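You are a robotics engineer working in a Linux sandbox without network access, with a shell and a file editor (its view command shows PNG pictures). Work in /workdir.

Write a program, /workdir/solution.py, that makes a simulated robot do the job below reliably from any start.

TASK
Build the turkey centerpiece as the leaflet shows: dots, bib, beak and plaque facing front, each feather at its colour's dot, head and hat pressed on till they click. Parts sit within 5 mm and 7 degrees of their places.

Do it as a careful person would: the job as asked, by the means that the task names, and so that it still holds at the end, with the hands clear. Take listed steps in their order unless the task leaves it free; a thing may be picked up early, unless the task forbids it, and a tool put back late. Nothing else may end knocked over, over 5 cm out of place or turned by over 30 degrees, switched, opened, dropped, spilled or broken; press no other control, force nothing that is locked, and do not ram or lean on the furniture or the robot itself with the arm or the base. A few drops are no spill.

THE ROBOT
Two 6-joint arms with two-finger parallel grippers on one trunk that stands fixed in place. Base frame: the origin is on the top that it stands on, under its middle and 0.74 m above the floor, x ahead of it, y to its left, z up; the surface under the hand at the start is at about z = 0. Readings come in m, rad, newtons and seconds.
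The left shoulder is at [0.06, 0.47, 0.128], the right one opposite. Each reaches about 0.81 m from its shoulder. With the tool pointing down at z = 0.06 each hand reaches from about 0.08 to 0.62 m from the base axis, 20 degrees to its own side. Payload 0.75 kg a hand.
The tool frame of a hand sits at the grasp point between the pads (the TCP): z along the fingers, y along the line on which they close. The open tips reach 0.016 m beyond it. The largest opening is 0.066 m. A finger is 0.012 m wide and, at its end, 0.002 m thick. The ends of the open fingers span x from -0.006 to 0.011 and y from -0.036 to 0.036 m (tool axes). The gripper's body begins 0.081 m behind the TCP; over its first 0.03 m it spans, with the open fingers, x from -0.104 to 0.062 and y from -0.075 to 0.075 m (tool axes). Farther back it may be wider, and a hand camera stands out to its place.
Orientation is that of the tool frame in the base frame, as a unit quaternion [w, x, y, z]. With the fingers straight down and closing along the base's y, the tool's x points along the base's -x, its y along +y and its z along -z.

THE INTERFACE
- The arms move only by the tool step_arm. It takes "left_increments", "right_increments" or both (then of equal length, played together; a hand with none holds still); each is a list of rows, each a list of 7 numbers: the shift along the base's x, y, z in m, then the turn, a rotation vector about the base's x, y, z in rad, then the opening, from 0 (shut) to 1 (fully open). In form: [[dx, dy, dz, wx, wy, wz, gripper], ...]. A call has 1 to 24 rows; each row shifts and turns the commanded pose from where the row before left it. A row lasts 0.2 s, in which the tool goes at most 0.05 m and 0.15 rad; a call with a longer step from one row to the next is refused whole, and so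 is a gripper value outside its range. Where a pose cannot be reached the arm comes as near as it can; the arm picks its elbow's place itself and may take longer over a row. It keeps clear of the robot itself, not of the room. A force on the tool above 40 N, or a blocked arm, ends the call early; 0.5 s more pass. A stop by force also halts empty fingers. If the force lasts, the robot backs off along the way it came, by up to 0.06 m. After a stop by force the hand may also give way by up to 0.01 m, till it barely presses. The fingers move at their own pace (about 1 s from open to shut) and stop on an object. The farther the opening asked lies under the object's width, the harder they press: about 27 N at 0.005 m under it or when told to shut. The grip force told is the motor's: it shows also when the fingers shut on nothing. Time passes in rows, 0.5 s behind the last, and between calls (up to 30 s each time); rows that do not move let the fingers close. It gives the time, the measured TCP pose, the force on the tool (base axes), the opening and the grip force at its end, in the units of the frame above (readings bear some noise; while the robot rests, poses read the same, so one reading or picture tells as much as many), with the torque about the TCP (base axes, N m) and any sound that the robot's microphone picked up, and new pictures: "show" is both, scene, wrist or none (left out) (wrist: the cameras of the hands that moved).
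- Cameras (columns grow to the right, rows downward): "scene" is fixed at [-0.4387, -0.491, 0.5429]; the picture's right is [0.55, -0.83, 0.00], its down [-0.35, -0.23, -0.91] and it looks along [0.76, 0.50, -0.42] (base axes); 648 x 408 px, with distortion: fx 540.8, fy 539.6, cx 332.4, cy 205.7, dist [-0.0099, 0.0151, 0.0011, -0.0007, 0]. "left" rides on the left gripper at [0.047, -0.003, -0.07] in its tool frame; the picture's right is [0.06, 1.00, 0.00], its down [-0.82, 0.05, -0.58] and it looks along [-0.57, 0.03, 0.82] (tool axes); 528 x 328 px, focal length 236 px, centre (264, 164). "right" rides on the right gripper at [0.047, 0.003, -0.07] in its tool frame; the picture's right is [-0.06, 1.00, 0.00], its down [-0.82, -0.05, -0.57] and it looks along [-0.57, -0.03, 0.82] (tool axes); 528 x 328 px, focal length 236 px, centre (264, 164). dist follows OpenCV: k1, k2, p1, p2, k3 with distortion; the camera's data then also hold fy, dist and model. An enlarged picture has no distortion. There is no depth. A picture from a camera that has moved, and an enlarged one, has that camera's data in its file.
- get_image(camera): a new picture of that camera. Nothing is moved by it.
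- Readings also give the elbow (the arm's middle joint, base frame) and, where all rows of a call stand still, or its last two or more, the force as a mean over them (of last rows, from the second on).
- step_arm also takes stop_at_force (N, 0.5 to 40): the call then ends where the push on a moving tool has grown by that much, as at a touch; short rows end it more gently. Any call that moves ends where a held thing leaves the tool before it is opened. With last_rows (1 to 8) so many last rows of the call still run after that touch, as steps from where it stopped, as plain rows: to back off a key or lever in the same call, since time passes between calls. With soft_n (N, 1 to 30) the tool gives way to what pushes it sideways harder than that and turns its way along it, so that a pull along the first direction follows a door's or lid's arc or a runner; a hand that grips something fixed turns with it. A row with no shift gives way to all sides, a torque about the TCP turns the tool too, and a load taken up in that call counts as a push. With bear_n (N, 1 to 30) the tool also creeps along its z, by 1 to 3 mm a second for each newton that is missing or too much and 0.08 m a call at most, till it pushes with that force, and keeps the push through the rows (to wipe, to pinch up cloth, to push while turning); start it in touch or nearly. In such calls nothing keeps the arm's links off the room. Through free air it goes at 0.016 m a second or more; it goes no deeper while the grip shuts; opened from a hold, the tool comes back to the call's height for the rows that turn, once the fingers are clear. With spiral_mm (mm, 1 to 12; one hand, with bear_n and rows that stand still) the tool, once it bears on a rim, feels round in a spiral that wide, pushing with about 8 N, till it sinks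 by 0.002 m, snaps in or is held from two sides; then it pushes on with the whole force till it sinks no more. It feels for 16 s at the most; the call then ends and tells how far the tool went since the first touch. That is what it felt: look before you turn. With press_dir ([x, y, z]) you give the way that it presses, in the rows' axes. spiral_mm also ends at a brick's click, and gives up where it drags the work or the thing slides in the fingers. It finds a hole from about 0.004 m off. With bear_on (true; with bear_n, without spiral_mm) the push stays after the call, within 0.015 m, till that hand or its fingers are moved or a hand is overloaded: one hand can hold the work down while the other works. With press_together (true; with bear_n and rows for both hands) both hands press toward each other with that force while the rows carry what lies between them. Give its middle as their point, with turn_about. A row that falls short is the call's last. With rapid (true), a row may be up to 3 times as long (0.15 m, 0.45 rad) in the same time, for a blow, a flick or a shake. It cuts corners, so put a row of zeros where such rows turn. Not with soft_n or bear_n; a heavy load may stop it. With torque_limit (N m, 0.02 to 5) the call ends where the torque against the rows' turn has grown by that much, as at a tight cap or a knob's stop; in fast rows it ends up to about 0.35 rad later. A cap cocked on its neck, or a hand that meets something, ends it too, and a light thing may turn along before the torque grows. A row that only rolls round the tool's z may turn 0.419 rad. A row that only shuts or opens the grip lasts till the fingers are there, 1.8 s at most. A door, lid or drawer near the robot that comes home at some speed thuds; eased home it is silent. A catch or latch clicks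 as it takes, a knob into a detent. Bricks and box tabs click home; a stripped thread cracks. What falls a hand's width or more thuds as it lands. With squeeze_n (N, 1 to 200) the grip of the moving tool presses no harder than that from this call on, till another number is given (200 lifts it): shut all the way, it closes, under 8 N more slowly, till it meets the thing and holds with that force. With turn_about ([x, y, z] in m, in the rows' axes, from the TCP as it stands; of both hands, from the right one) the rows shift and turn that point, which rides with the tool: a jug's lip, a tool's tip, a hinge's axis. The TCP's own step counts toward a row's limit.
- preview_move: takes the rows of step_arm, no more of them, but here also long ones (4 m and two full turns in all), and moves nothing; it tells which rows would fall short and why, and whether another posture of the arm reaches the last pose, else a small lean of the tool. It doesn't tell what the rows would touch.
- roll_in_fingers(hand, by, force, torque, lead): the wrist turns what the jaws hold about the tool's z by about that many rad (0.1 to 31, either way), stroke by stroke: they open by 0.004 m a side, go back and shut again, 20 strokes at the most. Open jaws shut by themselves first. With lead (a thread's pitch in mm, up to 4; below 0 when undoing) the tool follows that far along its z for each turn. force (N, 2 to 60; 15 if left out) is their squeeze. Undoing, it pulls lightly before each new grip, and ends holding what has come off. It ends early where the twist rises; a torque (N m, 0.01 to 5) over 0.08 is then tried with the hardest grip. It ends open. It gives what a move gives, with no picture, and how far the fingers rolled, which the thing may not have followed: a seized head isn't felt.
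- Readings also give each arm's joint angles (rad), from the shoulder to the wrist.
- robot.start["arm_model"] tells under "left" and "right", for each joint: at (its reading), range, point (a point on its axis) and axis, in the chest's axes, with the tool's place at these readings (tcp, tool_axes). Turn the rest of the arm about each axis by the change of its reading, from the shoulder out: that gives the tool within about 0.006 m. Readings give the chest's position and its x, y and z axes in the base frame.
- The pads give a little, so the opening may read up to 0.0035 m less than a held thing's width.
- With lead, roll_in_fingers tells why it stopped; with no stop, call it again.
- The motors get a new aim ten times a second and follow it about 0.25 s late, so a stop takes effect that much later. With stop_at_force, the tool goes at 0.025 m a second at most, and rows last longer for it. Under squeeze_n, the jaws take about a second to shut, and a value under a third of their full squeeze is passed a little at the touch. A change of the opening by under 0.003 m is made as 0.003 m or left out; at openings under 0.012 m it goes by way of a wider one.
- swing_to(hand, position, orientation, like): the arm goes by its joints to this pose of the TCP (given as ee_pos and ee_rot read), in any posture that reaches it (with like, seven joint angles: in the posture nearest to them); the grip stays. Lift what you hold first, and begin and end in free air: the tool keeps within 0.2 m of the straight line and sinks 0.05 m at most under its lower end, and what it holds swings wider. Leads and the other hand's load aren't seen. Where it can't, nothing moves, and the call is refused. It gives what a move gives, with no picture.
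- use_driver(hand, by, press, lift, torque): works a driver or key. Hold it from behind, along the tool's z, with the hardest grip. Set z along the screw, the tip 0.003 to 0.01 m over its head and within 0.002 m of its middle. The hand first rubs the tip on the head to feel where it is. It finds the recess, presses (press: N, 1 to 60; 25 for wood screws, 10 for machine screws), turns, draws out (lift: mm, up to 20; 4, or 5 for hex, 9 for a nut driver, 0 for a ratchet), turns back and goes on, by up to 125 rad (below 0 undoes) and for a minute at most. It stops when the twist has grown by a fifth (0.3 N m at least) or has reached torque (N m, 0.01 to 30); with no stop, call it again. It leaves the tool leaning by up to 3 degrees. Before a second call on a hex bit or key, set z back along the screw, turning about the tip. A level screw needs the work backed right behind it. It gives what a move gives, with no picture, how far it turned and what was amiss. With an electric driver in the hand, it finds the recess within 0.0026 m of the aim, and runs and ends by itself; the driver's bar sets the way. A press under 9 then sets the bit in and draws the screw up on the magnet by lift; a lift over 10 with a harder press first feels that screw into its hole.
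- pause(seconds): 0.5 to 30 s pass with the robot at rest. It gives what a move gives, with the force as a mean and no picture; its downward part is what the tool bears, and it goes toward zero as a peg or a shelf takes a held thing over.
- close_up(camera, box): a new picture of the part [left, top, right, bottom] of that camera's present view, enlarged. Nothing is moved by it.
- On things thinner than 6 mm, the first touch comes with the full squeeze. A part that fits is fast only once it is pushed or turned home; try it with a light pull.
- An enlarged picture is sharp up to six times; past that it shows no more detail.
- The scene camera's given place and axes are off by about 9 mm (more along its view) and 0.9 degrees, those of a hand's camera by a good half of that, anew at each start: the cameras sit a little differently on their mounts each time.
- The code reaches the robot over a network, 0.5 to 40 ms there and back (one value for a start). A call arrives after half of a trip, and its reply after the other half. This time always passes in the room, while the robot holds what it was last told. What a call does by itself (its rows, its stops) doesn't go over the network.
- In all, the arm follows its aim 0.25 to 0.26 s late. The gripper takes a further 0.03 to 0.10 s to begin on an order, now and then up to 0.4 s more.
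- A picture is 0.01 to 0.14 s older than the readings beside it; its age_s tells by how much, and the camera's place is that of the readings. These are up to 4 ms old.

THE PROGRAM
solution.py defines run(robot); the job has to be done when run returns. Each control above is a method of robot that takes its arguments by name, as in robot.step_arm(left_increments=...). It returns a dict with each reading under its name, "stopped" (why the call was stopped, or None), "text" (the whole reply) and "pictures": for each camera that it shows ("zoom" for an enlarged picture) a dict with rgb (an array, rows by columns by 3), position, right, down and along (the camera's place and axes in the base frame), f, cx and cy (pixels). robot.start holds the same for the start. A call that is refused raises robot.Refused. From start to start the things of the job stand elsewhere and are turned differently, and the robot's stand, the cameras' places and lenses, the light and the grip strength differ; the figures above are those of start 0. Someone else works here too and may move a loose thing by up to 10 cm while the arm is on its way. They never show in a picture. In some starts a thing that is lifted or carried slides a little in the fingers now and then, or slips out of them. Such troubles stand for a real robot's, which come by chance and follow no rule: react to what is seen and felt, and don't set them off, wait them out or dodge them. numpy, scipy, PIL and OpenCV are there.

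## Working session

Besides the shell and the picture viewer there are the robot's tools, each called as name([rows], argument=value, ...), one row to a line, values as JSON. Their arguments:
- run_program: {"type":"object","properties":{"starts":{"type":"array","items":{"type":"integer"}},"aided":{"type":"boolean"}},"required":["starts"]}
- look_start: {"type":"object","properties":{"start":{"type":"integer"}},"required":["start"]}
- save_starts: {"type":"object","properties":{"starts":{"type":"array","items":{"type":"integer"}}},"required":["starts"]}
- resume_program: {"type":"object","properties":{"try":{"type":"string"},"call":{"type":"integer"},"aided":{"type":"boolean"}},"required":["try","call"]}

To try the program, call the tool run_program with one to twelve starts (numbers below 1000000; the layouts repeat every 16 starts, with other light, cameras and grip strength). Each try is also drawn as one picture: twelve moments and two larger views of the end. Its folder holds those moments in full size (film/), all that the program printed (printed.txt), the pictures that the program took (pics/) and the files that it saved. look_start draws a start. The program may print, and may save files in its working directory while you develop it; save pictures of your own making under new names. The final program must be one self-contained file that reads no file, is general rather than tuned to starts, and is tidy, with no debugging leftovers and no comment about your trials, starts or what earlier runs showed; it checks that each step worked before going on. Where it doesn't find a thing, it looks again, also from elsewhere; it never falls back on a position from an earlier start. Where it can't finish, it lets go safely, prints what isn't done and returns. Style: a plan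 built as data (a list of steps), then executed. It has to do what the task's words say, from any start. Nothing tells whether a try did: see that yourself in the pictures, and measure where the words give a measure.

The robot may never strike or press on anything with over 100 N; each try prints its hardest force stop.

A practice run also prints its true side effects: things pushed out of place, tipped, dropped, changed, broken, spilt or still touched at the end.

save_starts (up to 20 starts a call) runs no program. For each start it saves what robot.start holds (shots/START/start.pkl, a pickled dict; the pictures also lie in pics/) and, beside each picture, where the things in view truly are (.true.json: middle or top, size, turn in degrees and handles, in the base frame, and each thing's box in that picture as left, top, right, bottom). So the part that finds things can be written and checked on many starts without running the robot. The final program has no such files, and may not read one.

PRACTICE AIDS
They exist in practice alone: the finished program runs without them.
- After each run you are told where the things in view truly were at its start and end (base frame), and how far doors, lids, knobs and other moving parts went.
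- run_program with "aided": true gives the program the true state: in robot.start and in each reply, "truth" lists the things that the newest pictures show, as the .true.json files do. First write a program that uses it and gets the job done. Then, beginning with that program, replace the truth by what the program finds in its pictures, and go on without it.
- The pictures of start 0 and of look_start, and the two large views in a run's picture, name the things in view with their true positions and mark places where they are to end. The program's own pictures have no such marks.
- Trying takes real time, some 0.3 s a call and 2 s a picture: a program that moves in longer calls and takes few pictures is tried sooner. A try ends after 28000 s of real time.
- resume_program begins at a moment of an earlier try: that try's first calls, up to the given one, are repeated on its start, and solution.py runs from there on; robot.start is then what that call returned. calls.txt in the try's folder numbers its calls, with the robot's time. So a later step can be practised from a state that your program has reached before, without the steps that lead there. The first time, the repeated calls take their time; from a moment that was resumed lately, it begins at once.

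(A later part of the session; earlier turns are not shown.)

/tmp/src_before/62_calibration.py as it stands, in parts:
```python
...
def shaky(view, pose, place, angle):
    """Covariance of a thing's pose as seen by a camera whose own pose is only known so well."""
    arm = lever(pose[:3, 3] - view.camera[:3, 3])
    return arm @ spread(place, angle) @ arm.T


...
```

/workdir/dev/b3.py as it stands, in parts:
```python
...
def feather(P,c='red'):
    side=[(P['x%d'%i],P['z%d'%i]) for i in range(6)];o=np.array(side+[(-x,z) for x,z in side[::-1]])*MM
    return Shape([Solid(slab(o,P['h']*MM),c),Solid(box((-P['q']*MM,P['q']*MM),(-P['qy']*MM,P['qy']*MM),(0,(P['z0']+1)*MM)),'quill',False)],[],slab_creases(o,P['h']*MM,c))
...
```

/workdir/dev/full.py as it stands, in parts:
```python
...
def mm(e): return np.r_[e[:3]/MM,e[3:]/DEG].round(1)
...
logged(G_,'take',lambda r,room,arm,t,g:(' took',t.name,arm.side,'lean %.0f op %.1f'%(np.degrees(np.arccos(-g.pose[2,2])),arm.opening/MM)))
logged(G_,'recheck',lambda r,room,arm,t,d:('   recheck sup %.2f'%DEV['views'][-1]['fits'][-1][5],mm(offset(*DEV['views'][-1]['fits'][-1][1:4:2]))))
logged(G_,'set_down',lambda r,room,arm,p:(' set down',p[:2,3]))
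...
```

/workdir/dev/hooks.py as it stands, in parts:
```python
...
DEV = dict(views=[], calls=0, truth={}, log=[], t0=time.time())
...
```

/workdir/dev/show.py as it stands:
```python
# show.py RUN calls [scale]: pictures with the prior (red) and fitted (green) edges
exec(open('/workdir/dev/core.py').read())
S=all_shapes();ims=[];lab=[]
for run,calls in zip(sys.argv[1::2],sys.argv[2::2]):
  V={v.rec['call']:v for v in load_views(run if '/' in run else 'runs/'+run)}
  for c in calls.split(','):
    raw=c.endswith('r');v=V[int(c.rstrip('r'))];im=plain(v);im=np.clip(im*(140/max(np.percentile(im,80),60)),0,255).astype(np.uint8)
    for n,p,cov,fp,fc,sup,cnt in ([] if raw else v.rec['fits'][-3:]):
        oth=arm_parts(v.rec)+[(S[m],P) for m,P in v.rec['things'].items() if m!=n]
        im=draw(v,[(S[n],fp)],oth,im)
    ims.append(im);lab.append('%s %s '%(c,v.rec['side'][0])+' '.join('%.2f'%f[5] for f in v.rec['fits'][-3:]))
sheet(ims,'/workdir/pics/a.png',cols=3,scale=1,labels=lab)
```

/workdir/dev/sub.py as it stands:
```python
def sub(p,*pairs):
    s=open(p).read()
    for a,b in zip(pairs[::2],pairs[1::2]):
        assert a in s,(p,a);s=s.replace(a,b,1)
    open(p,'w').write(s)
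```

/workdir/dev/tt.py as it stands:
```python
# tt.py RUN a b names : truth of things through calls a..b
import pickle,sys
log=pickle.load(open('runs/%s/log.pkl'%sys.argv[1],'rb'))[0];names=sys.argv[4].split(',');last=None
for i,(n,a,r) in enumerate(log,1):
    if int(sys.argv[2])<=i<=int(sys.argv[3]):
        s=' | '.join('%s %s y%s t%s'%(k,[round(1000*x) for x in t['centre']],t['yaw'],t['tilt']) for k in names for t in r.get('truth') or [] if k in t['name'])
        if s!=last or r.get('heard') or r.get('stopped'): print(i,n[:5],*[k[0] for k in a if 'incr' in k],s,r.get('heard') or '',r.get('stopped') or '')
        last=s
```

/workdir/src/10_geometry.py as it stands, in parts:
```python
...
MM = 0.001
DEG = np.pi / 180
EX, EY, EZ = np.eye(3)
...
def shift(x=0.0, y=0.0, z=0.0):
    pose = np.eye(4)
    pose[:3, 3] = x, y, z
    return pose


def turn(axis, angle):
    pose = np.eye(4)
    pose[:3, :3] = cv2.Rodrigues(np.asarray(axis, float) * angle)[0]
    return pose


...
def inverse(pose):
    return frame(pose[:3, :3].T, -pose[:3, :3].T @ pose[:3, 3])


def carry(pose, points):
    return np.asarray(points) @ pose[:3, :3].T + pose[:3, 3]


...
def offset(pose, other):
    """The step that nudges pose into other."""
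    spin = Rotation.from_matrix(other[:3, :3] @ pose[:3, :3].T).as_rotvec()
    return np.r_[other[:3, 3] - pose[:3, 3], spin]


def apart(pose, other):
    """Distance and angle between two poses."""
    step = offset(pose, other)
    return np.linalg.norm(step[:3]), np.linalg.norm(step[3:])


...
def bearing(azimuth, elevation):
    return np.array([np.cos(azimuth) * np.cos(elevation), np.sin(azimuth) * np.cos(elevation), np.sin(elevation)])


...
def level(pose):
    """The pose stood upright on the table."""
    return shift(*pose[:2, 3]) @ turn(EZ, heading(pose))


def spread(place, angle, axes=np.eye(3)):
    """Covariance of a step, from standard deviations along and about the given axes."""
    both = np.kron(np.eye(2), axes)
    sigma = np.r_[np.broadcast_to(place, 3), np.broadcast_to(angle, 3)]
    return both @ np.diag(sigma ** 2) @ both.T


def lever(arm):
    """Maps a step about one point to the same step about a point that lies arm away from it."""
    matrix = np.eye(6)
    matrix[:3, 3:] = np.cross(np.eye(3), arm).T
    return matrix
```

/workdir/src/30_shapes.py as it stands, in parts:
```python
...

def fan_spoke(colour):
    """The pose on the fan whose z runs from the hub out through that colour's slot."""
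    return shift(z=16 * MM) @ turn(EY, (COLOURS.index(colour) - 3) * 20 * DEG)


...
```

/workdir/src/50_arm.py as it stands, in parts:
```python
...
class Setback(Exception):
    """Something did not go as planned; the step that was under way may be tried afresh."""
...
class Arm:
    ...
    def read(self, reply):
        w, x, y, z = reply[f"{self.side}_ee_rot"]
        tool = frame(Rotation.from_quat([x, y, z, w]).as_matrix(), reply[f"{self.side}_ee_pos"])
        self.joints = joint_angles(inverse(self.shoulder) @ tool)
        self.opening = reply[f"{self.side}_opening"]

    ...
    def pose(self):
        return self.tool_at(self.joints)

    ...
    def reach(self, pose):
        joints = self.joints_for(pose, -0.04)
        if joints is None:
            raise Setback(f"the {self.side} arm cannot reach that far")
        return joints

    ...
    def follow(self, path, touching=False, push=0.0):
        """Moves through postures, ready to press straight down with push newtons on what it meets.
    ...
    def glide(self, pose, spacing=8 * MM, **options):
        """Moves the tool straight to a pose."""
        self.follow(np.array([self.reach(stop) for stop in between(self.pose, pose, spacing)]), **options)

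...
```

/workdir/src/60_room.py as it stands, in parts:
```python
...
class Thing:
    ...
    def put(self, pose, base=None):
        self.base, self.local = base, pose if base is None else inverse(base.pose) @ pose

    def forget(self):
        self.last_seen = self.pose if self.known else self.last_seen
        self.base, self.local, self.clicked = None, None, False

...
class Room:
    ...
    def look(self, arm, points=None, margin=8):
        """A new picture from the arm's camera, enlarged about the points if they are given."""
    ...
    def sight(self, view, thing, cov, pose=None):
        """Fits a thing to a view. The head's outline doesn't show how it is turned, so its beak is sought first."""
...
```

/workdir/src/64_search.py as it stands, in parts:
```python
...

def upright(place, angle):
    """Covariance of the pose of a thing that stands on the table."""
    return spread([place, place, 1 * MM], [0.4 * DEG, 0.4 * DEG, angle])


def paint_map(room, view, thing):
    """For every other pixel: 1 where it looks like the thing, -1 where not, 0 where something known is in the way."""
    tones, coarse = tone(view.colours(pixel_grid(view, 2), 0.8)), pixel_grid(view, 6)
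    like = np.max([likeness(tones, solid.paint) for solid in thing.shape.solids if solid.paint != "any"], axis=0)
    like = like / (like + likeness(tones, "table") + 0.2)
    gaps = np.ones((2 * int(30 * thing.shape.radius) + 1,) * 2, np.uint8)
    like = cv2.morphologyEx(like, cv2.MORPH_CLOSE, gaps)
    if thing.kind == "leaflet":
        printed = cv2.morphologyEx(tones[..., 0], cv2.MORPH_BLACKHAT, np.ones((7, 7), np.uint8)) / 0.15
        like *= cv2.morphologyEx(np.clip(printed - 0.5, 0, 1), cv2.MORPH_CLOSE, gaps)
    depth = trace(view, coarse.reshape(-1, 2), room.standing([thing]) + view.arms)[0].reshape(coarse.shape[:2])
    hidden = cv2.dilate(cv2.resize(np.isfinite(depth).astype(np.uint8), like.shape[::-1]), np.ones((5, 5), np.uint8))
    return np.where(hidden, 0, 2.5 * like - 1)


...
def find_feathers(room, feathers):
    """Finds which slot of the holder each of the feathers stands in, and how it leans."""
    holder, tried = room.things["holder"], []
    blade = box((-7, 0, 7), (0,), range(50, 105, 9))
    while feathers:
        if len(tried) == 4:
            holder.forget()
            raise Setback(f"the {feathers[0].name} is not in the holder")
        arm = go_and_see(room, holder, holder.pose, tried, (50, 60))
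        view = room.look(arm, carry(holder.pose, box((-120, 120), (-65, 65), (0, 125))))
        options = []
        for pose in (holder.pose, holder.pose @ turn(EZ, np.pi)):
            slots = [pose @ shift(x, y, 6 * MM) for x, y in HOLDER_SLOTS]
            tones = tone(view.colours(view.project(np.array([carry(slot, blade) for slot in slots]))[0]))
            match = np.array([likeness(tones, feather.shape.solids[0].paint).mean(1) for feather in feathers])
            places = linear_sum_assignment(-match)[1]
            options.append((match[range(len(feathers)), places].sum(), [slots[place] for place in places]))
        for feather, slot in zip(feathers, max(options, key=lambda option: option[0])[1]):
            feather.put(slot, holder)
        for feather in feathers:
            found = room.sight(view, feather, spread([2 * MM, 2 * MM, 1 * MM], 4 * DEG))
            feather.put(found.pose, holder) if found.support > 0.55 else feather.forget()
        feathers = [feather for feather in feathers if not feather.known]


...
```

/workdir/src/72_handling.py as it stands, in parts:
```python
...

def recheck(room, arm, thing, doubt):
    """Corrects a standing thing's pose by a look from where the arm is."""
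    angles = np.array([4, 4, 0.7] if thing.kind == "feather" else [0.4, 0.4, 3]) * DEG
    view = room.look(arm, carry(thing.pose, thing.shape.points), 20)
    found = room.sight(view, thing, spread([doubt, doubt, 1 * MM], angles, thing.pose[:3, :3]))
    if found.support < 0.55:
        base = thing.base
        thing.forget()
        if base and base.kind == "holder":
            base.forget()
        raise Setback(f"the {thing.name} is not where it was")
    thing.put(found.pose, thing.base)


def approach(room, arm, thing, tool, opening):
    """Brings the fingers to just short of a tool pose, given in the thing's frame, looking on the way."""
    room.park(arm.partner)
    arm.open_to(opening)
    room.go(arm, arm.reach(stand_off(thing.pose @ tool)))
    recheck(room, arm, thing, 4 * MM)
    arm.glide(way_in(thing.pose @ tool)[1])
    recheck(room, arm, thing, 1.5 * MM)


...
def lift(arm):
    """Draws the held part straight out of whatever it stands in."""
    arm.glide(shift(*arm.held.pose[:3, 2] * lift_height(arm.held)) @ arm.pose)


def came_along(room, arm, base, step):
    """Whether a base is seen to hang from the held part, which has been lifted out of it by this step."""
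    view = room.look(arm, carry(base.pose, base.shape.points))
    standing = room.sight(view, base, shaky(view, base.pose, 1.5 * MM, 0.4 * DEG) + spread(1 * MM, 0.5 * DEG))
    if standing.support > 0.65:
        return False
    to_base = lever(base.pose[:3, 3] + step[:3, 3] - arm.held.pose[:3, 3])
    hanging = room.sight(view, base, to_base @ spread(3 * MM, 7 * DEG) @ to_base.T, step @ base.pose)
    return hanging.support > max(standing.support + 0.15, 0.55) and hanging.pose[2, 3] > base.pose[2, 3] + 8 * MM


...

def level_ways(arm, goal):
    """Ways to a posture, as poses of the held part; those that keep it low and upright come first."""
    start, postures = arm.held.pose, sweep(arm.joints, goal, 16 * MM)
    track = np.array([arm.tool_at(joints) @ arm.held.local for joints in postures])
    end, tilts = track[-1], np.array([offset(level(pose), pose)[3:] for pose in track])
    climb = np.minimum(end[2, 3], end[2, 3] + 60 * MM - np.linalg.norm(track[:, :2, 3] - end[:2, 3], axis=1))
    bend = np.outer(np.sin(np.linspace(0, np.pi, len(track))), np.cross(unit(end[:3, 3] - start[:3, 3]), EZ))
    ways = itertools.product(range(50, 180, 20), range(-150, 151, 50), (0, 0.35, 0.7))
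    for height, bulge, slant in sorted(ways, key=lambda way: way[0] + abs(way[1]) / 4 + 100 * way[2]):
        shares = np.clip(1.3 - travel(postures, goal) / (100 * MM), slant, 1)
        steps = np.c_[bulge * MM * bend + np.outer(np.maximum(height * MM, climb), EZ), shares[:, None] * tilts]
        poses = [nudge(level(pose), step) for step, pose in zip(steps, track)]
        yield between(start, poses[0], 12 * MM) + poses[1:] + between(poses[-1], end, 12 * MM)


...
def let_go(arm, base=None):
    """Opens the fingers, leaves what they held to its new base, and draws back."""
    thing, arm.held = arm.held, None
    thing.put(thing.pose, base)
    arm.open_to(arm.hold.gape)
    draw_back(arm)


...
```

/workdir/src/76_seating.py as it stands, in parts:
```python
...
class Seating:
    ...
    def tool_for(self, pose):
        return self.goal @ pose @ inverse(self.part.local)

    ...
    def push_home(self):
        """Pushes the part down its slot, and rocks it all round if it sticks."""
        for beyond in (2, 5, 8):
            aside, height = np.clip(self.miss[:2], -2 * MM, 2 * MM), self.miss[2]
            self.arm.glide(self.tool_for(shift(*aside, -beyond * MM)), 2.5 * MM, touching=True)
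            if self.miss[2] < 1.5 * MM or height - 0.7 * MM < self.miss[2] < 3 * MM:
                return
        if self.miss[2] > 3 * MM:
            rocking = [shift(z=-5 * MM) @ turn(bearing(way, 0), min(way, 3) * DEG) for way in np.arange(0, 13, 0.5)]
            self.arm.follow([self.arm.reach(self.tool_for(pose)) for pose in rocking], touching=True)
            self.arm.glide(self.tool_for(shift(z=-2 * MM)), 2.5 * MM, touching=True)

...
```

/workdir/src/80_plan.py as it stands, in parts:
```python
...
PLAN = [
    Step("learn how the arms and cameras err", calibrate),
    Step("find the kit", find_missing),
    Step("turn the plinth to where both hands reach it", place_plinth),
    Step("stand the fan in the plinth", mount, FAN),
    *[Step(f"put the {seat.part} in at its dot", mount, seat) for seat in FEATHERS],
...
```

run_program(starts=[49,17], aided=true)

```text
start 49: the program ran to its end; ended at 622 s after 284 calls; force stops 0; side effects: none; picture: runs/029_start49/film.png
truly, at the start (base frame, m): turkey plinth middle [0.353, 0.12, 0.016], turned -122.0 degrees; tail fan middle [0.411, -0.227, 0.041], turned -81.0 degrees; purple feather middle [0.322, 0.404, 0.066], turned -83.0 degrees; red feather middle [0.236, 0.362, 0.066], turned -83.0 degrees; orange feather middle [0.217, 0.479, 0.066], turned -83.0 degrees; yellow feather middle [0.329, 0.342, 0.066], turned -83.0 degrees; green feather middle [0.243, 0.301, 0.066], turned -83.0 degrees; teal feather middle [0.315, 0.465, 0.066], turned -83.0 degrees; pink feather middle [0.229, 0.424, 0.066], turned -83.0 degrees; turkey body middle [0.468, -0.095, 0.045], turned -152.0 degrees; thanks plaque middle [0.234, -0.115, 0.018], turned -124.0 degrees; turkey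 head middle [0.325, -0.114, 0.021], turned -76.0 degrees; pilgrim hat middle [0.308, -0.264, 0.014], turned -33.0 degrees; turkey leaflet middle [0.636, 0.509, 0.133], turned -81.0 degrees; feather holder middle [0.277, 0.398, 0.013], turned -83.0 degrees; yellow tempera bottle middle [0.735, -0.35, 0.071], turned 0.0 degrees
truly, at the end (base frame, m): turkey plinth middle [0.336, 0.07, 0.016], turned 33.0 degrees; tail fan middle [0.306, 0.117, 0.062], turned 33.0 degrees; purple feather middle [0.32, 0.397, 0.066], turned -83.0 degrees; red feather middle [0.249, 0.08, 0.115], turned -147.0 degrees; orange feather middle [0.275, 0.097, 0.133], turned 33.0 degrees; yellow feather middle [0.327, 0.336, 0.066], turned -83.0 degrees; green feather middle [0.242, 0.294, 0.066], turned -83.0 degrees; teal feather middle [0.312, 0.458, 0.066], turned -83.0 degrees; pink feather middle [0.227, 0.417, 0.066], turned -83.0 degrees; turkey body middle [0.468, -0.095, 0.045], turned -152.0 degrees; thanks plaque middle [0.234, -0.115, 0.018], turned -124.0 degrees; turkey head middle [0.325, -0.114, 0.021], turned -76.0 degrees; pilgrim hat middle [0.308, -0.264, 0.014], turned -33.0 degrees; feather holder middle [0.275, 0.392, 0.013], turned -83.0 degrees; turkey leaflet middle [0.636, 0.509, 0.133], turned -81.0 degrees
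The turkey is built.
BAD fan 0.5/0/0 **yel 232.0/64/0 **gre 195.2/64/-20 ora 1.4/0/3 red 1.7/0/3 **pur 340.9/64/-60 **tea 313.0/64/-40 **pin 295.4/64/-60 **bod 210.1/175/0 **hea 207.5/-109/0 **hat 361.7/0/0 **pla 191.6/-157/0

start 17: the program ran to its end; ended at 676 s after 307 calls; force stops 0; side effects: none; picture: runs/029_start17/film.png
truly, at the start (base frame, m): turkey plinth middle [0.353, 0.12, 0.016], turned -122.0 degrees; tail fan middle [0.411, -0.227, 0.041], turned -81.0 degrees; purple feather middle [0.322, 0.404, 0.066], turned -83.0 degrees; red feather middle [0.236, 0.362, 0.066], turned -83.0 degrees; orange feather middle [0.217, 0.479, 0.065], turned -83.0 degrees; yellow feather middle [0.329, 0.342, 0.066], turned -83.0 degrees; green feather middle [0.243, 0.301, 0.066], turned -83.0 degrees; teal feather middle [0.315, 0.465, 0.066], turned -83.0 degrees; pink feather middle [0.23, 0.418, 0.066], turned -83.0 degrees; turkey body middle [0.468, -0.095, 0.045], turned -152.0 degrees; thanks plaque middle [0.234, -0.115, 0.018], turned -124.0 degrees; turkey head middle [0.325, -0.114, 0.021], turned -76.0 degrees; pilgrim hat middle [0.308, -0.264, 0.014], turned -33.0 degrees; feather holder middle [0.277, 0.398, 0.013], turned -83.0 degrees; yellow tempera bottle middle [0.735, -0.35, 0.071], turned 0.0 degrees; brown tempera bottle middle [0.755, -0.44, 0.071], turned 0.0 degrees
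truly, at the end (base frame, m): turkey plinth middle [0.338, 0.071, 0.016], turned 30.0 degrees; tail fan middle [0.31, 0.119, 0.062], turned 30.0 degrees; purple feather middle [0.313, 0.397, 0.066], turned -85.0 degrees; red feather middle [0.226, 0.359, 0.066], turned -85.0 degrees; orange feather middle [0.171, 0.44, 0.014], turned 82.0 degrees; yellow feather middle [0.318, 0.335, 0.066], turned -85.0 degrees; green feather middle [0.232, 0.297, 0.066], turned -85.0 degrees; teal feather middle [0.312, 0.459, 0.066], turned -85.0 degrees; pink feather middle [0.216, 0.409, 0.065], turned -84.0 degrees; turkey body middle [0.468, -0.095, 0.045], turned -152.0 degrees; thanks plaque middle [0.234, -0.115, 0.018], turned -124.0 degrees; turkey head middle [0.325, -0.114, 0.021], turned -76.0 degrees; pilgrim hat middle [0.308, -0.264, 0.014], turned -33.0 degrees; feather holder middle [0.269, 0.388, 0.013], turned -85.0 degrees; turkey leaflet middle [0.636, 0.509, 0.133], turned -81.0 degrees
Setback at 'put the orange feather in at its dot': sticks.
Setback at 'put the orange feather in at its dot': the orange feather is not where it was.
Setback at 'put the orange feather in at its dot': the orange feather is not in the holder.
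Setback at 'put the orange feather in at its dot': the orange feather is not in the holder.
Setback at 'put the orange feather in at its dot': the orange feather is not in the holder.
Setback at 'put the orange feather in at its dot': the orange feather is not in the holder.
Not done: put the orange feather in at its dot; put the red feather in at its dot
BAD fan 0.5/0/0 **yel 227.8/65/6 **gre 204.6/65/-14 **ora 374.6/52/65 **red 278.2/65/-34 **pur 332.4/65/-54 **tea 315.4/65/-32 **pin 299.7/66/-51 **bod 209.6/178/0 **hea 208.3/-106/0 **hat 362.8/0/0 **pla 190.7/-154/0
```

```bash
cd /workdir && for s in 49 17; do grep -A60 '== put the orange' runs/029_start$s/dev.txt | grep -v 'cmp\|plinth sup\|VERD' | cut -c1-170; done
```

```text
[212] == put the orange feather in at its dot t 454 cpu 29
[218]    recheck sup 0.79 [ 1.5  8.4  1.9  7.4 -2.6  1.2]
[220]    recheck sup 0.74 [-0.8 -1.7  1.9 -1.7  1.3 -2.4]
[222]  took orange feather left lean 10 op 6.9
[225]    along False 1.00 [-1.8 -6.2  4.   0.   0.1 -0.2] holder [275, 392, 13] y-83.0 t0 orange [214, 465, 102] y-88.0 t9
[241]  insert feather IN [-0.1 -2.9  1.4 -0.3 -0.1  0.3] orange [277, 96, 134] y32.0 t20
[246]  examine orange feather [-1.4  1.9 -1.2  1.5 -1.1  0.4] orange [275, 97, 133] y33.0 t23
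[246] == put the red feather in at its dot t 531 cpu 31
[252]    recheck sup 0.84 [-1.6 -5.1  4.2  0.4 -0.  -0.2]
[254]    recheck sup 0.77 [-0.2 -0.9 -0.2 -0.7  0.1  0.2]
[257]  took red feather left lean 0 op 6.9
[259]    along False 0.91 [-2.3 -0.4  3.3 -0.  -0.2 -0.3] holder [275, 392, 13] y-83.0 t0 red [234, 356, 109] y-83.0 t0
[275]  insert feather IN [-0.3  0.8  1.4  0.8  0.2 -0.2] red [250, 81, 116] y-147.0 t41
[280]  examine red feather [-0.  -0.6  0.9  0.4  2.4 -0.3] red [249, 80, 115] y-147.0 t43
[280] == take the hands away t 604 cpu 33
[284] cpu 34 s, wall 419 s
[199] == put the orange feather in at its dot t 427 cpu 29
[205]    recheck sup 0.90 [ 1.4  2.4  0.4 -0.8 -2.1  0.4]
[207]    recheck sup 0.91 [-0.5 -1.4  4.1  2.   0.4  1.2]
[210]  took orange feather left lean 20 op 6.7
[213]    along True 0.29 0.98 [ 0.   3.1 -0.  -0.4  3.1  1.1] holder [268, 385, 35] y-85.0 t11 orange [211, 466, 107] y-88.0 t8
[217] !! SETBACK in do : sticks
[226]  identify holder [0.28 0.4 ] True sup 0.84
[231] !! SETBACK in recheck : the orange feather is not where it was
[240]  identify holder [0.27 0.39] True sup 0.76
[256]  identify holder [0.27 0.39] True sup 0.79
[274]  identify holder [0.27 0.38] True sup 0.76
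[293]  identify holder [0.27 0.39] True sup 0.86
[307] == take the hands away t 676 cpu 36
[307] cpu 36 s, wall 435 s
```

```bash
cd /workdir && python3 dev/tt.py 029_start17 209 232 orange,holder; python3 dev/tt.py 029_start49 220 226 orange,holder; python3 dev/show.py 029_start17 205,207,213 029_start49 218,220,225
```

```text
209 step_ l orange [217, 479, 65] y-83.0 t9 | holder [277, 398, 13] y-83.0 t0  
210 step_ l orange [217, 479, 66] y-83.0 t9 | holder [277, 398, 13] y-83.0 t0  
211 step_ l orange [216, 475, 66] y-87.0 t7 | holder [274, 391, 13] y-84.0 t0  
212 step_ l orange [211, 466, 107] y-88.0 t8 | holder [268, 385, 35] y-85.0 t11  
214 step_ l orange [218, 478, 85] y-84.0 t4 | holder [269, 388, 13] y-85.0 t0  
215 step_ l orange [211, 475, 85] y-86.0 t10 | holder [269, 388, 13] y-85.0 t0  
216 step_ l orange [211, 468, 85] y-85.0 t11 | holder [269, 388, 13] y-85.0 t0  
217 step_ l orange [171, 440, 14] y88.0 t85 | holder [269, 388, 13] y-85.0 t0  
218 swing orange [171, 440, 14] y82.0 t85 | holder [269, 388, 13] y-85.0 t0  
220 close orange [217, 479, 66] y-83.0 t9 | holder [277, 398, 13] y-83.0 t0  
223 step_ l orange [218, 475, 66] y-87.0 t7 | holder [276, 392, 13] y-84.0 t0  
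224 step_ l orange [214, 465, 102] y-88.0 t9 | holder [275, 392, 13] y-83.0 t0  
226 step_ l orange [274, 330, 208] y-51.0 t35 | holder [275, 392, 13] y-83.0 t0  
```

View /workdir/pics/a.png

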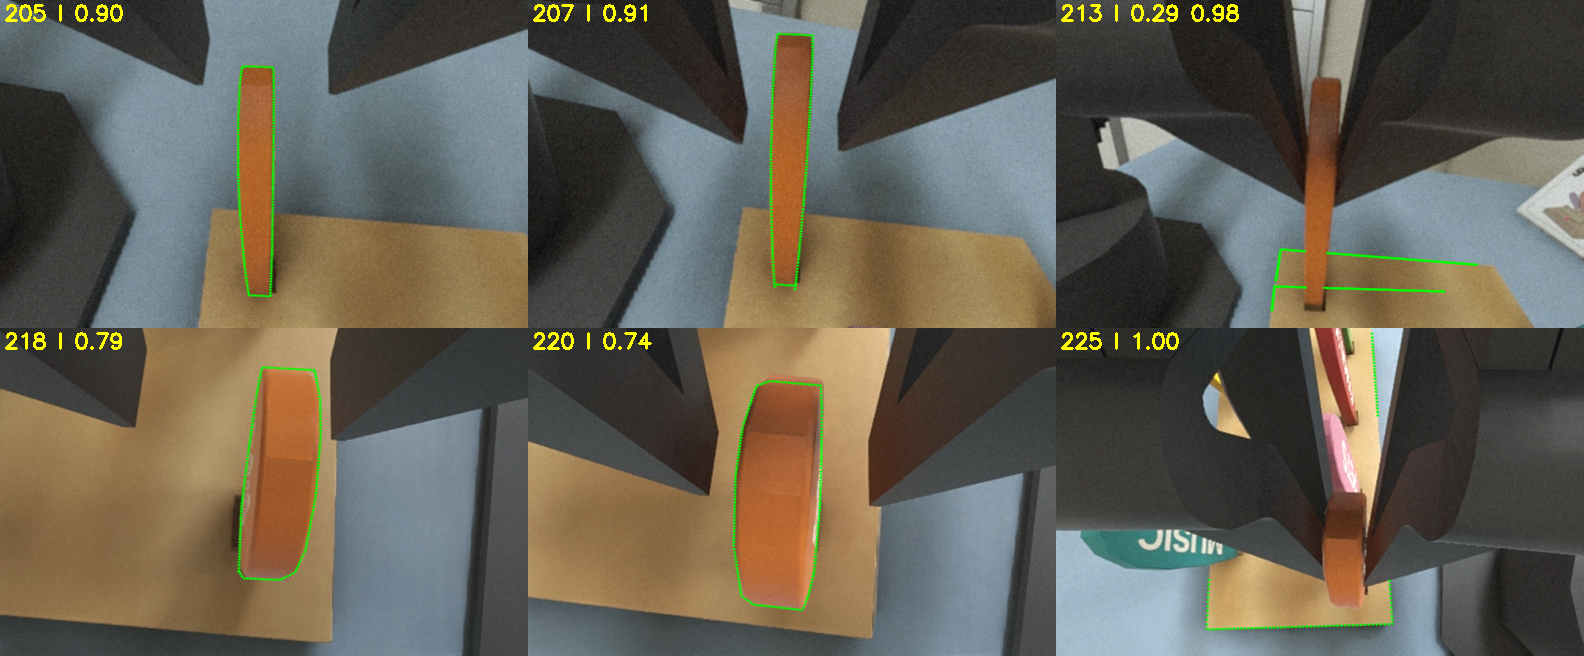

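```bash
cd /workdir && python3 - <<'EOF'
exec(open('/workdir/dev/sub.py').read())
s=open('src/72_handling.py').read()
a=s.index('def recheck');b=s.index('def approach')
s=s[:a]+'''def recheck(room, arm, thing, doubt):
    """Corrects a standing thing's pose by a look from where the arm is.
    A feather can only lean in its slot, so what it stands in is fitted first."""
    checks = {thing: spread([doubt, doubt, 1 * MM], np.array([0.4, 0.4, 3]) * DEG)}
    if thing.kind == "feather":
        leaning = lever(-SLOT_MIDDLE * thing.pose[:3, 2])
        checks = {thing.base: spread(doubt * np.array([1, 1, 0.7]), np.array([0.4, 0.4, 1]) * DEG),
                  thing: leaning @ spread(1 * MM, np.array([4, 4, 1]) * DEG, thing.pose[:3, :3]) @ leaning.T}
    view = room.look(arm, np.vstack([carry(seen.pose, seen.shape.points) for seen in checks]), 20)
    for seen, cov in checks.items():
        found = room.sight(view, seen, cov)
        if found.support > 0.55:
            seen.put(found.pose, seen.base)
        elif seen is thing:
            for lost in list(checks)[::-1]:
                lost.forget()
            raise Setback(f"the {thing.name} is not where it was")


'''+s[b:]
a=s.index('def came_along');b=s.index('def level_ways')
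s=s[:a]+'''def rock(arm, pose, angle):
    """Takes the held part to a pose, and rocks it all round about its foot."""
    poses = [pose @ turn(bearing(way, 0), min(way / 3, 1) * angle) for way in np.arange(0, 13, 0.5)]
    arm.follow([arm.reach(stop @ inverse(arm.held.local)) for stop in [*poses, pose]], touching=True)


def came_along(room, arm, base, step):
    """Whether a base is seen to hang from the held part, which has been lifted out of it by this step."""
    view = room.look(arm, carry(base.pose, base.shape.points))
    standing = room.sight(view, base, shaky(view, base.pose, 1.5 * MM, 0.4 * DEG) + spread(1 * MM, 0.5 * DEG))
    if standing.support > 0.65:
        return False
    to_base = lever(base.pose[:3, 3] + step - arm.held.pose[:3, 3])
    hanging = room.sight(view, base, to_base @ spread(3 * MM, 7 * DEG) @ to_base.T, shift(*step) @ base.pose)
    return hanging.support > max(standing.support + 0.15, 0.55) and hanging.pose[2, 3] > base.pose[2, 3] + 8 * MM


def draw_out(room, arm, base):
    """Lifts a part off its base. A feather that leans in the holder would jam there, so it is stood upright first.
    A base that comes along is rocked off from low down."""
    thing = arm.held
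    if base and base.kind == "holder":
        in_slot = thing.pose @ shift(z=SLOT_MIDDLE)
        thing.home = shift(z=in_slot[2, 3] - SLOT_MIDDLE) @ level(in_slot)
        if apart(thing.pose, thing.home)[1] > 3 * DEG:
            arm.glide(thing.home @ arm.hold.pose, 2.5 * MM, touching=True)
    start = arm.pose
    lift(arm)
    raised, step = arm.pose, (arm.pose - start)[:3, 3]
    for angle in (4, 7, 10):
        if base is None or not came_along(room, arm, base, step):
            return
        arm.glide(shift(*-0.4 * step) @ raised, 4 * MM, touching=True)
        rock(arm, thing.pose, angle * DEG)
        arm.glide(raised, 4 * MM, touching=True)
    arm.glide(start, 4 * MM, touching=True)
    let_go(arm, base)
    raise Setback(f"the {thing.name} sticks in the {base.name}")


'''+s[b:]
open('src/72_handling.py','w').write(s)
sub('src/30_shapes.py','''

def fan_spoke''','''SLOT_MIDDLE = 10 * MM  # above the foot of a feather that stands in it


def fan_spoke''')
sub('src/76_seating.py','''            rocking = [shift(z=-5 * MM) @ turn(bearing(way, 0), min(way, 3) * DEG) for way in np.arange(0, 13, 0.5)]
            self.arm.follow([self.arm.reach(self.tool_for(pose)) for pose in rocking], touching=True)
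''','''            rock(self.arm, self.goal @ shift(z=-5 * MM), 3 * DEG)
''')
sub('src/64_search.py','''            found = room.sight(view, feather, spread([2 * MM, 2 * MM, 1 * MM], 4 * DEG))
''','''            found = room.sight(view, feather, leaning(feather, 2 * MM))
''','''def paint_map''','''def leaning(feather, place):
    """Covariance of the pose of a feather that stands in a slot."""
    to_foot = lever(-SLOT_MIDDLE * feather.pose[:3, 2])
    return to_foot @ spread(place, np.array([4, 4, 1]) * DEG, feather.pose[:3, :3]) @ to_foot.T


def paint_map''')
sub('src/72_handling.py','''        leaning = lever(-SLOT_MIDDLE * thing.pose[:3, 2])
        checks = {thing.base: spread(doubt * np.array([1, 1, 0.7]), np.array([0.4, 0.4, 1]) * DEG),
                  thing: leaning @ spread(1 * MM, np.array([4, 4, 1]) * DEG, thing.pose[:3, :3]) @ leaning.T}
''','''        checks = {thing.base: spread(doubt * np.array([1, 1, 0.7]), np.array([0.4, 0.4, 1]) * DEG),
                  thing: leaning(thing, 1 * MM)}
''')
EOF
sed -n 1,12p src/30_shapes.py; sed -n '/^def find_feathers/,/^def find_missing/p' src/64_search.py | tail -12
```

```text
# ---------------------------------------------------------------- the kit (each part's front is its -y)

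COLOURS = ("purple", "red", "orange", "yellow", "green", "teal", "pink")
HOLDER_SLOTS = [(x * MM, -45 * MM) for x in (-93, -31, 31, 93)] + [(x * MM, 45 * MM) for x in (-62, 0, 62)]
SLOT_MIDDLE = 10 * MM  # above the foot of a feather that stands in it


def fan_spoke(colour):
    """The pose on the fan whose z runs from the hub out through that colour's slot."""
    return shift(z=16 * MM) @ turn(EY, (COLOURS.index(colour) - 3) * 20 * DEG)
            match = np.array([likeness(tones, feather.shape.solids[0].paint).mean(1) for feather in feathers])
            places = linear_sum_assignment(-match)[1]
            options.append((match[range(len(feathers)), places].sum(), [slots[place] for place in places]))
        for feather, slot in zip(feathers, max(options, key=lambda option: option[0])[1]):
            feather.put(slot, holder)
        for feather in feathers:
            found = room.sight(view, feather, leaning(feather, 2 * MM))
            feather.put(found.pose, holder) if found.support > 0.55 else feather.forget()
        feathers = [feather for feather in feathers if not feather.known]


def find_missing(room):
```

```bash
cd /workdir && python3 - <<'EOF'
exec(open('/workdir/dev/sub.py').read())
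s=open('src/72_handling.py').read()
a=s.index('def recheck');b=s.index('def approach')
s=s[:a]+'''def recheck(room, arm, thing, doubt):
    """Corrects a standing thing's pose by a look from where the arm is.
    A feather can only lean in the holder, so that is fitted first."""
    holder = room.things["holder"]
    shown = [thing, holder] if thing.base is holder else [thing]
    view = room.look(arm, np.vstack([carry(each.pose, each.shape.points) for each in shown]), 20)
    if holder in shown and refit(room, view, holder, upright(doubt, 1 * DEG, 0.7 * doubt)):
        doubt = 1 * MM
    if not refit(room, view, thing, leaning(thing, doubt) if thing.kind == "feather" else upright(doubt, 3 * DEG)):
        for each in shown:
            each.forget()
        raise Setback(f"the {thing.name} is not where it was")


'''+s[b:]
open('src/72_handling.py','w').write(s)
sub('src/64_search.py','''def upright(place, angle):
    """Covariance of the pose of a thing that stands on the table."""
    return spread([place, place, 1 * MM], [0.4 * DEG, 0.4 * DEG, angle])
''','''def upright(place, angle, height=1 * MM):
    """Covariance of the pose of a thing that stands on the table."""
    return spread([place, place, height], [0.4 * DEG, 0.4 * DEG, angle])
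''','''def paint_map''','''def refit(room, view, thing, cov):
    """Corrects a known thing's pose by a view; tells whether it was seen."""
    found = room.sight(view, thing, cov)
    if found.support > 0.55:
        thing.put(found.pose, thing.base)
    return found.support > 0.55


def paint_map''','''        options = []
        for pose in (holder.pose''','''        doubt = (1.5 if refit(room, view, holder, upright(3 * MM, 1 * DEG, 2 * MM)) else 3) * MM
        options = []
        for pose in (holder.pose''','''            found = room.sight(view, feather, leaning(feather, 2 * MM))
            feather.put(found.pose, holder) if found.support > 0.55 else feather.forget()
''','''            if not refit(room, view, feather, leaning(feather, doubt)):
                feather.forget()
''')
sub('dev/full.py',"""('   recheck sup %.2f'%DEV['views'][-1]['fits'][-1][5],mm(offset(*DEV['views'][-1]['fits'][-1][1:4:2]))))""",
"""('   recheck',*['sup %.2f %s'%(f[5],mm(offset(*f[1:4:2]))) for f in DEV['views'][-1]['fits'][-2:]],'lean %.1f/%s'%(np.degrees(np.arccos(min(1,t.pose[2,2]))),DEV['truth'].get(t.name,{}).get('tilt'))))""")
EOF
cat > dev/jam.py <<'EOF'
# dev: orange first, twisted so that it jams
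_lift=lift
def lift(arm):
    if arm.held.name=='orange feather' and not DEV.get('jammed') and DEV['start']['left_ee_pos'] and JAM:
        DEV['jammed']=1
        arm.glide(arm.held.pose@turn(EZ,-7*DEG)@turn(EY,8*DEG)@turn(EX,6*DEG)@arm.hold.pose,2.5*MM,touching=True)
    _lift(arm)
JAM=1
PLAN[3:-1]=[PLAN[3],PLAN[6],PLAN[10]]
EOF
./build.sh dev/hooks.py dev/full.py dev/jam.py && python3 dev/fake.py 1 | cut -c1-100; grep 'along\|recheck' /tmp/fake/1/dev.txt | cut -c1-150 | tail -3
```

```text
The turkey is built.
BAD **fan 318.2/41/0 **yel 271.8/39/0 **gre 285.7/39/-20 **ora 417.4/39/-11 **red 298.0/39/-40 **pur
[152]    recheck sup 1.00 [0. 0. 0. 0. 0. 0.] sup 1.00 [0. 0. 0. 0. 0. 0.] lean 0.0/0
[154]    recheck sup 1.00 [0. 0. 0. 0. 0. 0.] sup 1.00 [0. 0. 0. 0. 0. 0.] lean 0.0/0
[158]    along False 1.00 [0. 0. 0. 0. 0. 0.] holder [277, 398, 13] y-83.0 t0 pink [229, 424, 66] y-83.0 t0
```

run_program(starts=[49,17,65], aided=true)

```text
start 49: the program ran to its end; ended at 662 s after 298 calls; force stops 1, the hardest at 47 N; side effects: none; picture: runs/030_start49/film.png
truly, at the start (base frame, m): turkey plinth middle [0.353, 0.12, 0.016], turned -122.0 degrees; tail fan middle [0.411, -0.227, 0.041], turned -81.0 degrees; purple feather middle [0.322, 0.404, 0.066], turned -83.0 degrees; red feather middle [0.236, 0.362, 0.066], turned -83.0 degrees; orange feather middle [0.217, 0.479, 0.066], turned -83.0 degrees; yellow feather middle [0.329, 0.342, 0.066], turned -83.0 degrees; green feather middle [0.243, 0.301, 0.066], turned -83.0 degrees; teal feather middle [0.315, 0.465, 0.066], turned -83.0 degrees; pink feather middle [0.229, 0.424, 0.066], turned -83.0 degrees; turkey body middle [0.468, -0.095, 0.045], turned -152.0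 degrees; thanks plaque middle [0.234, -0.115, 0.018], turned -124.0 degrees; turkey head middle [0.325, -0.114, 0.021], turned -76.0 degrees; pilgrim hat middle [0.308, -0.264, 0.014], turned -33.0 degrees; turkey leaflet middle [0.636, 0.509, 0.133], turned -81.0 degrees; feather holder middle [0.277, 0.398, 0.013], turned -83.0 degrees; yellow tempera bottle middle [0.735, -0.35, 0.071], turned 0.0 degrees
truly, at the end (base frame, m): turkey plinth middle [0.338, 0.073, 0.016], turned 32.0 degrees; tail fan middle [0.308, 0.121, 0.062], turned 32.0 degrees; purple feather middle [0.309, 0.401, 0.066], turned -88.0 degrees; red feather middle [0.22, 0.366, 0.066], turned -88.0 degrees; orange feather middle [0.276, 0.101, 0.133], turned 32.0 degrees; yellow feather middle [0.312, 0.339, 0.066], turned -88.0 degrees; green feather middle [0.223, 0.304, 0.066], turned -88.0 degrees; teal feather middle [0.306, 0.457, 0.066], turned -88.0 degrees; pink feather middle [0.385, 0.169, 0.087], turned 32.0 degrees; turkey body middle [0.468, -0.095, 0.045], turned -152.0 degrees; thanks plaque middle [0.234, -0.115, 0.018], turned -124.0 degrees; turkey head middle [0.325, -0.114, 0.021], turned -76.0 degrees; pilgrim hat middle [0.308, -0.264, 0.014], turned -33.0 degrees; feather holder middle [0.264, 0.393, 0.013], turned -88.0 degrees; turkey leaflet middle [0.636, 0.509, 0.133], turned -81.0 degrees
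Setback at 'put the pink feather in at its dot': the left arm was stopped: stopped in row 8 (left hand): the force on the tool passed its limit at 47 N (the readings are from after the stop); the commanded pose is now the measured one.
The turkey is built.
BAD fan 0.6/0/0 **yel 230.6/60/6 **gre 212.1/60/-14 ora 2.8/0/3 **red 286.6/60/-34 **pur 337.0/60/-54 **tea 311.1/60/-40 pin 2.4/0/3 **bod 211.2/176/0 **hea 210.2/-108/0 **hat 364.6/0/0 **pla 194.1/-156/0

start 17: the program ran to its end; ended at 1582 s after 659 calls; force stops 0; side effects: none; picture: runs/030_start17/film.png
truly, at the start (base frame, m): turkey plinth middle [0.353, 0.12, 0.016], turned -122.0 degrees; tail fan middle [0.411, -0.227, 0.041], turned -81.0 degrees; purple feather middle [0.322, 0.404, 0.066], turned -83.0 degrees; red feather middle [0.236, 0.362, 0.066], turned -83.0 degrees; orange feather middle [0.217, 0.479, 0.065], turned -83.0 degrees; yellow feather middle [0.329, 0.342, 0.066], turned -83.0 degrees; green feather middle [0.243, 0.301, 0.066], turned -83.0 degrees; teal feather middle [0.315, 0.465, 0.066], turned -83.0 degrees; pink feather middle [0.23, 0.418, 0.066], turned -83.0 degrees; turkey body middle [0.468, -0.095, 0.045], turned -152.0 degrees; thanks plaque middle [0.234, -0.115, 0.018], turned -124.0 degrees; turkey head middle [0.325, -0.114, 0.021], turned -76.0 degrees; pilgrim hat middle [0.308, -0.264, 0.014], turned -33.0 degrees; feather holder middle [0.277, 0.398, 0.013], turned -83.0 degrees; yellow tempera bottle middle [0.735, -0.35, 0.071], turned 0.0 degrees; brown tempera bottle middle [0.755, -0.44, 0.071], turned 0.0 degrees
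truly, at the end (base frame, m): turkey plinth middle [0.342, 0.073, 0.016], turned 32.0 degrees; tail fan middle [0.312, 0.12, 0.062], turned 32.0 degrees; purple feather middle [0.312, 0.288, 0.068], turned 32.0 degrees; red feather middle [0.385, 0.232, 0.092], turned 33.0 degrees; orange feather middle [0.28, 0.101, 0.133], turned -148.0 degrees; yellow feather middle [0.363, 0.322, 0.067], turned 33.0 degrees; green feather middle [0.439, 0.268, 0.091], turned 32.0 degrees; teal feather middle [0.263, 0.256, 0.069], turned 31.0 degrees; pink feather middle [0.328, 0.194, 0.092], turned 36.0 degrees; turkey body middle [0.468, -0.095, 0.045], turned -152.0 degrees; thanks plaque middle [0.234, -0.115, 0.018], turned -124.0 degrees; turkey head middle [0.325, -0.114, 0.021], turned -76.0 degrees; pilgrim hat middle [0.308, -0.264, 0.014], turned -33.0 degrees; turkey leaflet middle [0.636, 0.509, 0.133], turned -81.0 degrees; feather holder middle [0.344, 0.234, 0.031], turned 34.0 degrees
Setback at 'put the orange feather in at its dot': the orange feather does not go into its place.
Setback at 'put the pink feather in at its dot': the pink feather is not where it was.
Setback at 'put the pink feather in at its dot': the pink feather is not in the holder.
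Setback at 'put the pink feather in at its dot': the pink feather is not in the holder.
Setback at 'put the pink feather in at its dot': the pink feather is not in the holder.
Setback at 'put the pink feather in at its dot': the pink feather is not in the holder.
Setback at 'put the pink feather in at its dot': the pink feather is not in the holder.
Not done: put the pink feather in at its dot
BAD fan 0.6/0/0 **yel 220.1/1/22 **gre 166.8/0/3 ora 2.8/0/3 **red 196.3/1/-18 **pur 228.2/0/-38 **tea 152.8/-1/-17 **pin 65.3/4/-37 **bod 208.8/176/0 **hea 210.5/-108/0 **hat 365.0/0/0 **pla 196.9/-156/0

start 65: the program ran to its end; ended at 965 s after 444 calls; force stops 0; side effects: tk purple on the floor; tk red on the floor; tk yellow on the floor; tk green on the floor; tk teal on the floor; picture: runs/030_start65/film.png
truly, at the start (base frame, m): turkey plinth middle [0.353, 0.12, 0.016], turned -122.0 degrees; tail fan middle [0.411, -0.227, 0.041], turned -81.0 degrees; purple feather middle [0.322, 0.404, 0.066], turned -83.0 degrees; red feather middle [0.236, 0.362, 0.066], turned -83.0 degrees; orange feather middle [0.217, 0.479, 0.065], turned -83.0 degrees; yellow feather middle [0.329, 0.342, 0.066], turned -83.0 degrees; green feather middle [0.243, 0.301, 0.066], turned -83.0 degrees; teal feather middle [0.315, 0.465, 0.066], turned -83.0 degrees; pink feather middle [0.23, 0.418, 0.066], turned -83.0 degrees; turkey body middle [0.468, -0.095, 0.045], turned -152.0 degrees; thanks plaque middle [0.234, -0.115, 0.018], turned -124.0 degrees; turkey head middle [0.325, -0.114, 0.021], turned -76.0 degrees; pilgrim hat middle [0.308, -0.264, 0.014], turned -33.0 degrees; feather holder middle [0.277, 0.398, 0.013], turned -83.0 degrees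; yellow tempera bottle middle [0.735, -0.35, 0.071], turned 0.0 degrees; brown tempera bottle middle [0.755, -0.44, 0.071], turned 0.0 degrees
truly, at the end (base frame, m): turkey plinth middle [0.338, 0.067, 0.016], turned 35.0 degrees; tail fan middle [0.306, 0.113, 0.062], turned 35.0 degrees; orange feather middle [0.185, 0.515, 0.004], turned 14.0 degrees; pink feather middle [0.095, 0.014, 0.004], turned 33.0 degrees; turkey body middle [0.468, -0.095, 0.045], turned -152.0 degrees; thanks plaque middle [0.234, -0.115, 0.018], turned -124.0 degrees; turkey head middle [0.325, -0.114, 0.021], turned -76.0 degrees; pilgrim hat middle [0.308, -0.264, 0.014], turned -33.0 degrees; turkey leaflet middle [0.636, 0.509, 0.133], turned -81.0 degrees
Setback at 'put the orange feather in at its dot': the orange feather does not go into its place.
Setback at 'put the orange feather in at its dot': the orange feather does not go into its place.
Setback at 'put the orange feather in at its dot': the orange feather does not go into its place.
Setback at 'put the orange feather in at its dot': the orange feather is not where it was.
Setback at 'put the orange feather in at its dot': the orange feather is not in the holder.
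Setback at 'put the orange feather in at its dot': the orange feather is not in the holder.
Not done: put the orange feather in at its dot; put the pink feather in at its dot
BAD fan 0.2/0/0 **yel 992.8/39/90 **gre 1162.1/50/70 **ora 451.1/-21/70 **red 1248.4/11/50 **pur 985.8/-89/30 **tea 895.1/57/50 **pin 331.6/-2/30 **bod 206.5/173/0 **hea 205.2/-111/0 **hat 359.2/0/0 **pla 193.0/-159/0
```

```bash
cd /workdir && for s in 49 17 65; do grep -A60 '== put the orange' runs/030_start$s/dev.txt | grep -v 'cmp\|plinth sup\|VERD\|==\|cpu' | cut -c1-170; done
```

```text
[216]    recheck sup 0.99 [-0.2  1.5  1.2  0.   0.  -0.2] sup 0.95 [ 2.5 -0.3  0.  -0.5 -2.  -0.4] lean 8.9/9
[218]    recheck sup 0.97 [-0.  0.  0.  0. -0.  0.] sup 0.92 [ 1.2 -0.3  1.  -0.1 -0.1 -1.8] lean 8.9/9
[220]  took orange feather left lean 10 op 7.1
[224]    along True 0.10 0.96 [-4.9  3.3 -0.7  1.6  2.1 -2.4] holder [263, 391, 35] y-87.0 t11 orange [209, 474, 107] y-91.0 t8
[229]    along False 0.92 [-7.1 -2.  -4.  -0.1  2.3 -3.1] holder [264, 393, 13] y-88.0 t0 orange [211, 473, 107] y-92.0 t9
[247]  insert feather IN [-0.5 -4.5  1.4 -0.8  0.1  0.2] orange [280, 100, 134] y31.0 t20
[252]  examine orange feather [-1.8 -1.3 -1.4 -1.7 -0.6 -0.1] orange [277, 102, 133] y32.0 t23
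[258]    recheck sup 0.59 [-11.9  -5.5  -0.   -0.2   0.2  -3.8] sup 0.82 [ 2.2  1.   0.   4.7 -4.8 -0.7] lean 6.8/7
[259] !! SETBACK in take : the left arm was stopped: stopped in row 8 (left hand): the force on the tool passed its limit at 47 N (the readings are from after the stop); 
[267]    recheck sup 0.96 [-1.1  0.4  0.2  0.3  0.1 -0.4] sup 0.83 [ 0.1  0.   1.6  0.5 -1.2 -0.5] lean 8.1/9
[269]    recheck sup 0.95 [ 0.5 -0.4 -0.2 -0.   0.1 -0.1] sup 0.84 [ 0.3 -0.   0.2 -0.7 -0.4  0.9] lean 7.9/9
[271]  took pink feather left lean 20 op 6.9
[274]    along False 0.93 [ 0.2  0.1  0.4  0.1 -0.1  0.2] holder [264, 393, 13] y-88.0 t0 pink [215, 420, 106] y-87.0 t2
[289]  insert feather IN [-0.3 -0.2  1.  -0.2 -0.3 -0.2] pink [384, 169, 88] y30.0 t60
[294]  examine pink feather [-0.4  0.  -1.4 -1.3  1.  -0.2] pink [385, 169, 87] y32.0 t63
[213]    recheck sup 0.98 [-1.4  0.4  0.4  0.   0.  -0. ] sup 0.90 [ 0.9  0.2  2.7  1.1 -1.1  1.3] lean 9.1/9
[215]    recheck sup 0.97 [ 0.3 -0.2 -0.2  0.   0.1 -0. ] sup 0.89 [-0.   1.   1.4  0.3 -0.3  0.2] lean 9.5/9
[219]  took orange feather left lean 10 op 6.7
[223]    along False 0.52 0.59 [ -1.4   8.1 -11.9  -1.9  18.4  -0.1] holder [265, 389, 35] y-85.0 t11 orange [208, 470, 106] y-88.0 t8
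[256]  examine fan [ 0.6  0.8  0.5  0.5 -0.3 -0.1] fan [313, 120, 62] y32.0 t0
[256] !! SETBACK in do : the orange feather does not go into its place
[277]  insert feather IN [ 0.3  0.3  1.3  0.2 -0.1 -0.1] orange [282, 101, 134] y-149.0 t21
[282]  examine orange feather [ 0.2  0.1 -0.2  0.8  0.9 -0.4] orange [280, 101, 133] y-148.0 t23
[287] !! SETBACK in recheck : the pink feather is not where it was
[308]  identify holder [0.28 0.4 ] False sup 0.43
[356]  identify holder [0.34 0.22] False sup 0.48
[372]  identify holder [0.31 0.15] False sup 0.28
[377]  identify holder [0.4  0.27] True sup 0.61
[407]  identify holder [0.35 0.23] True sup 0.60
[426]  identify holder [0.34 0.23] True sup 0.61
[451]  identify holder [0.34 0.23] False sup 0.35
[479]  identify holder [0.35 0.23] True sup 0.60
[512]  identify holder [0.35 0.23] False sup 0.40
[559]  identify holder [0.34 0.23] False sup 0.38
[573]  identify holder [0.36 0.3 ] False sup 0.29
[595]  identify holder [0.35 0.15] False sup 0.49
[617]  identify holder [0.27 0.18] False sup 0.41
[643]  identify holder [0.42 0.25] True sup 0.60
[221]    recheck sup 0.98 [-0.8 -0.8  0.5  0.   0.1 -0.1] sup 0.93 [-6.2 -0.8 -0.5  0.2  1.7 -0.4] lean 7.6/9
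[223]    recheck sup 1.00 [ 0.6 -0.1  0.   0.   0.1 -0. ] sup 0.96 [ 2.7  1.   0.3  0.4 -1.8  0.3] lean 8.7/9
[227]  took orange feather left lean 20 op 7.0
[231]    along False 0.66 [-1.8 -2.7 -0.1 -0.1  0.3 -2.2] holder [262, 391, 36] y-86.0 t11 orange [206, 472, 108] y-89.0 t8
[257]  examine fan [0.  0.9 1.1 5.5 0.3 0.6] fan [308, 112, 63] y34.0 t6
[257] !! SETBACK in do : the orange feather does not go into its place
[287]  examine fan [0.2 0.9 1.5 6.1 0.2 0.4] fan [308, 112, 63] y34.0 t6
[287] !! SETBACK in do : the orange feather does not go into its place
[324]  examine fan [ 0.7  3.2  1.7  6.8 -0.3  0.3] fan [308, 112, 63] y34.0 t6
[324] !! SETBACK in do : the orange feather does not go into its place
[328]  put back orange feather
[334]  set down [0.22 0.48]
[338]    recheck sup 0.69 [-2.9  5.   0.7 -0.5 -0.2 -0.7] lean 6.3/6
[340]    recheck sup 0.73 [ 0.4  0.   0.1 -0.2 -0.1  0.1] lean 6.1/6
[343]  took fan left lean 0 op 18.0
[355]  examine fan [0.1 0.2 0.2 0.3 0.3 0.2] fan [306, 113, 62] y35.0 t0
```

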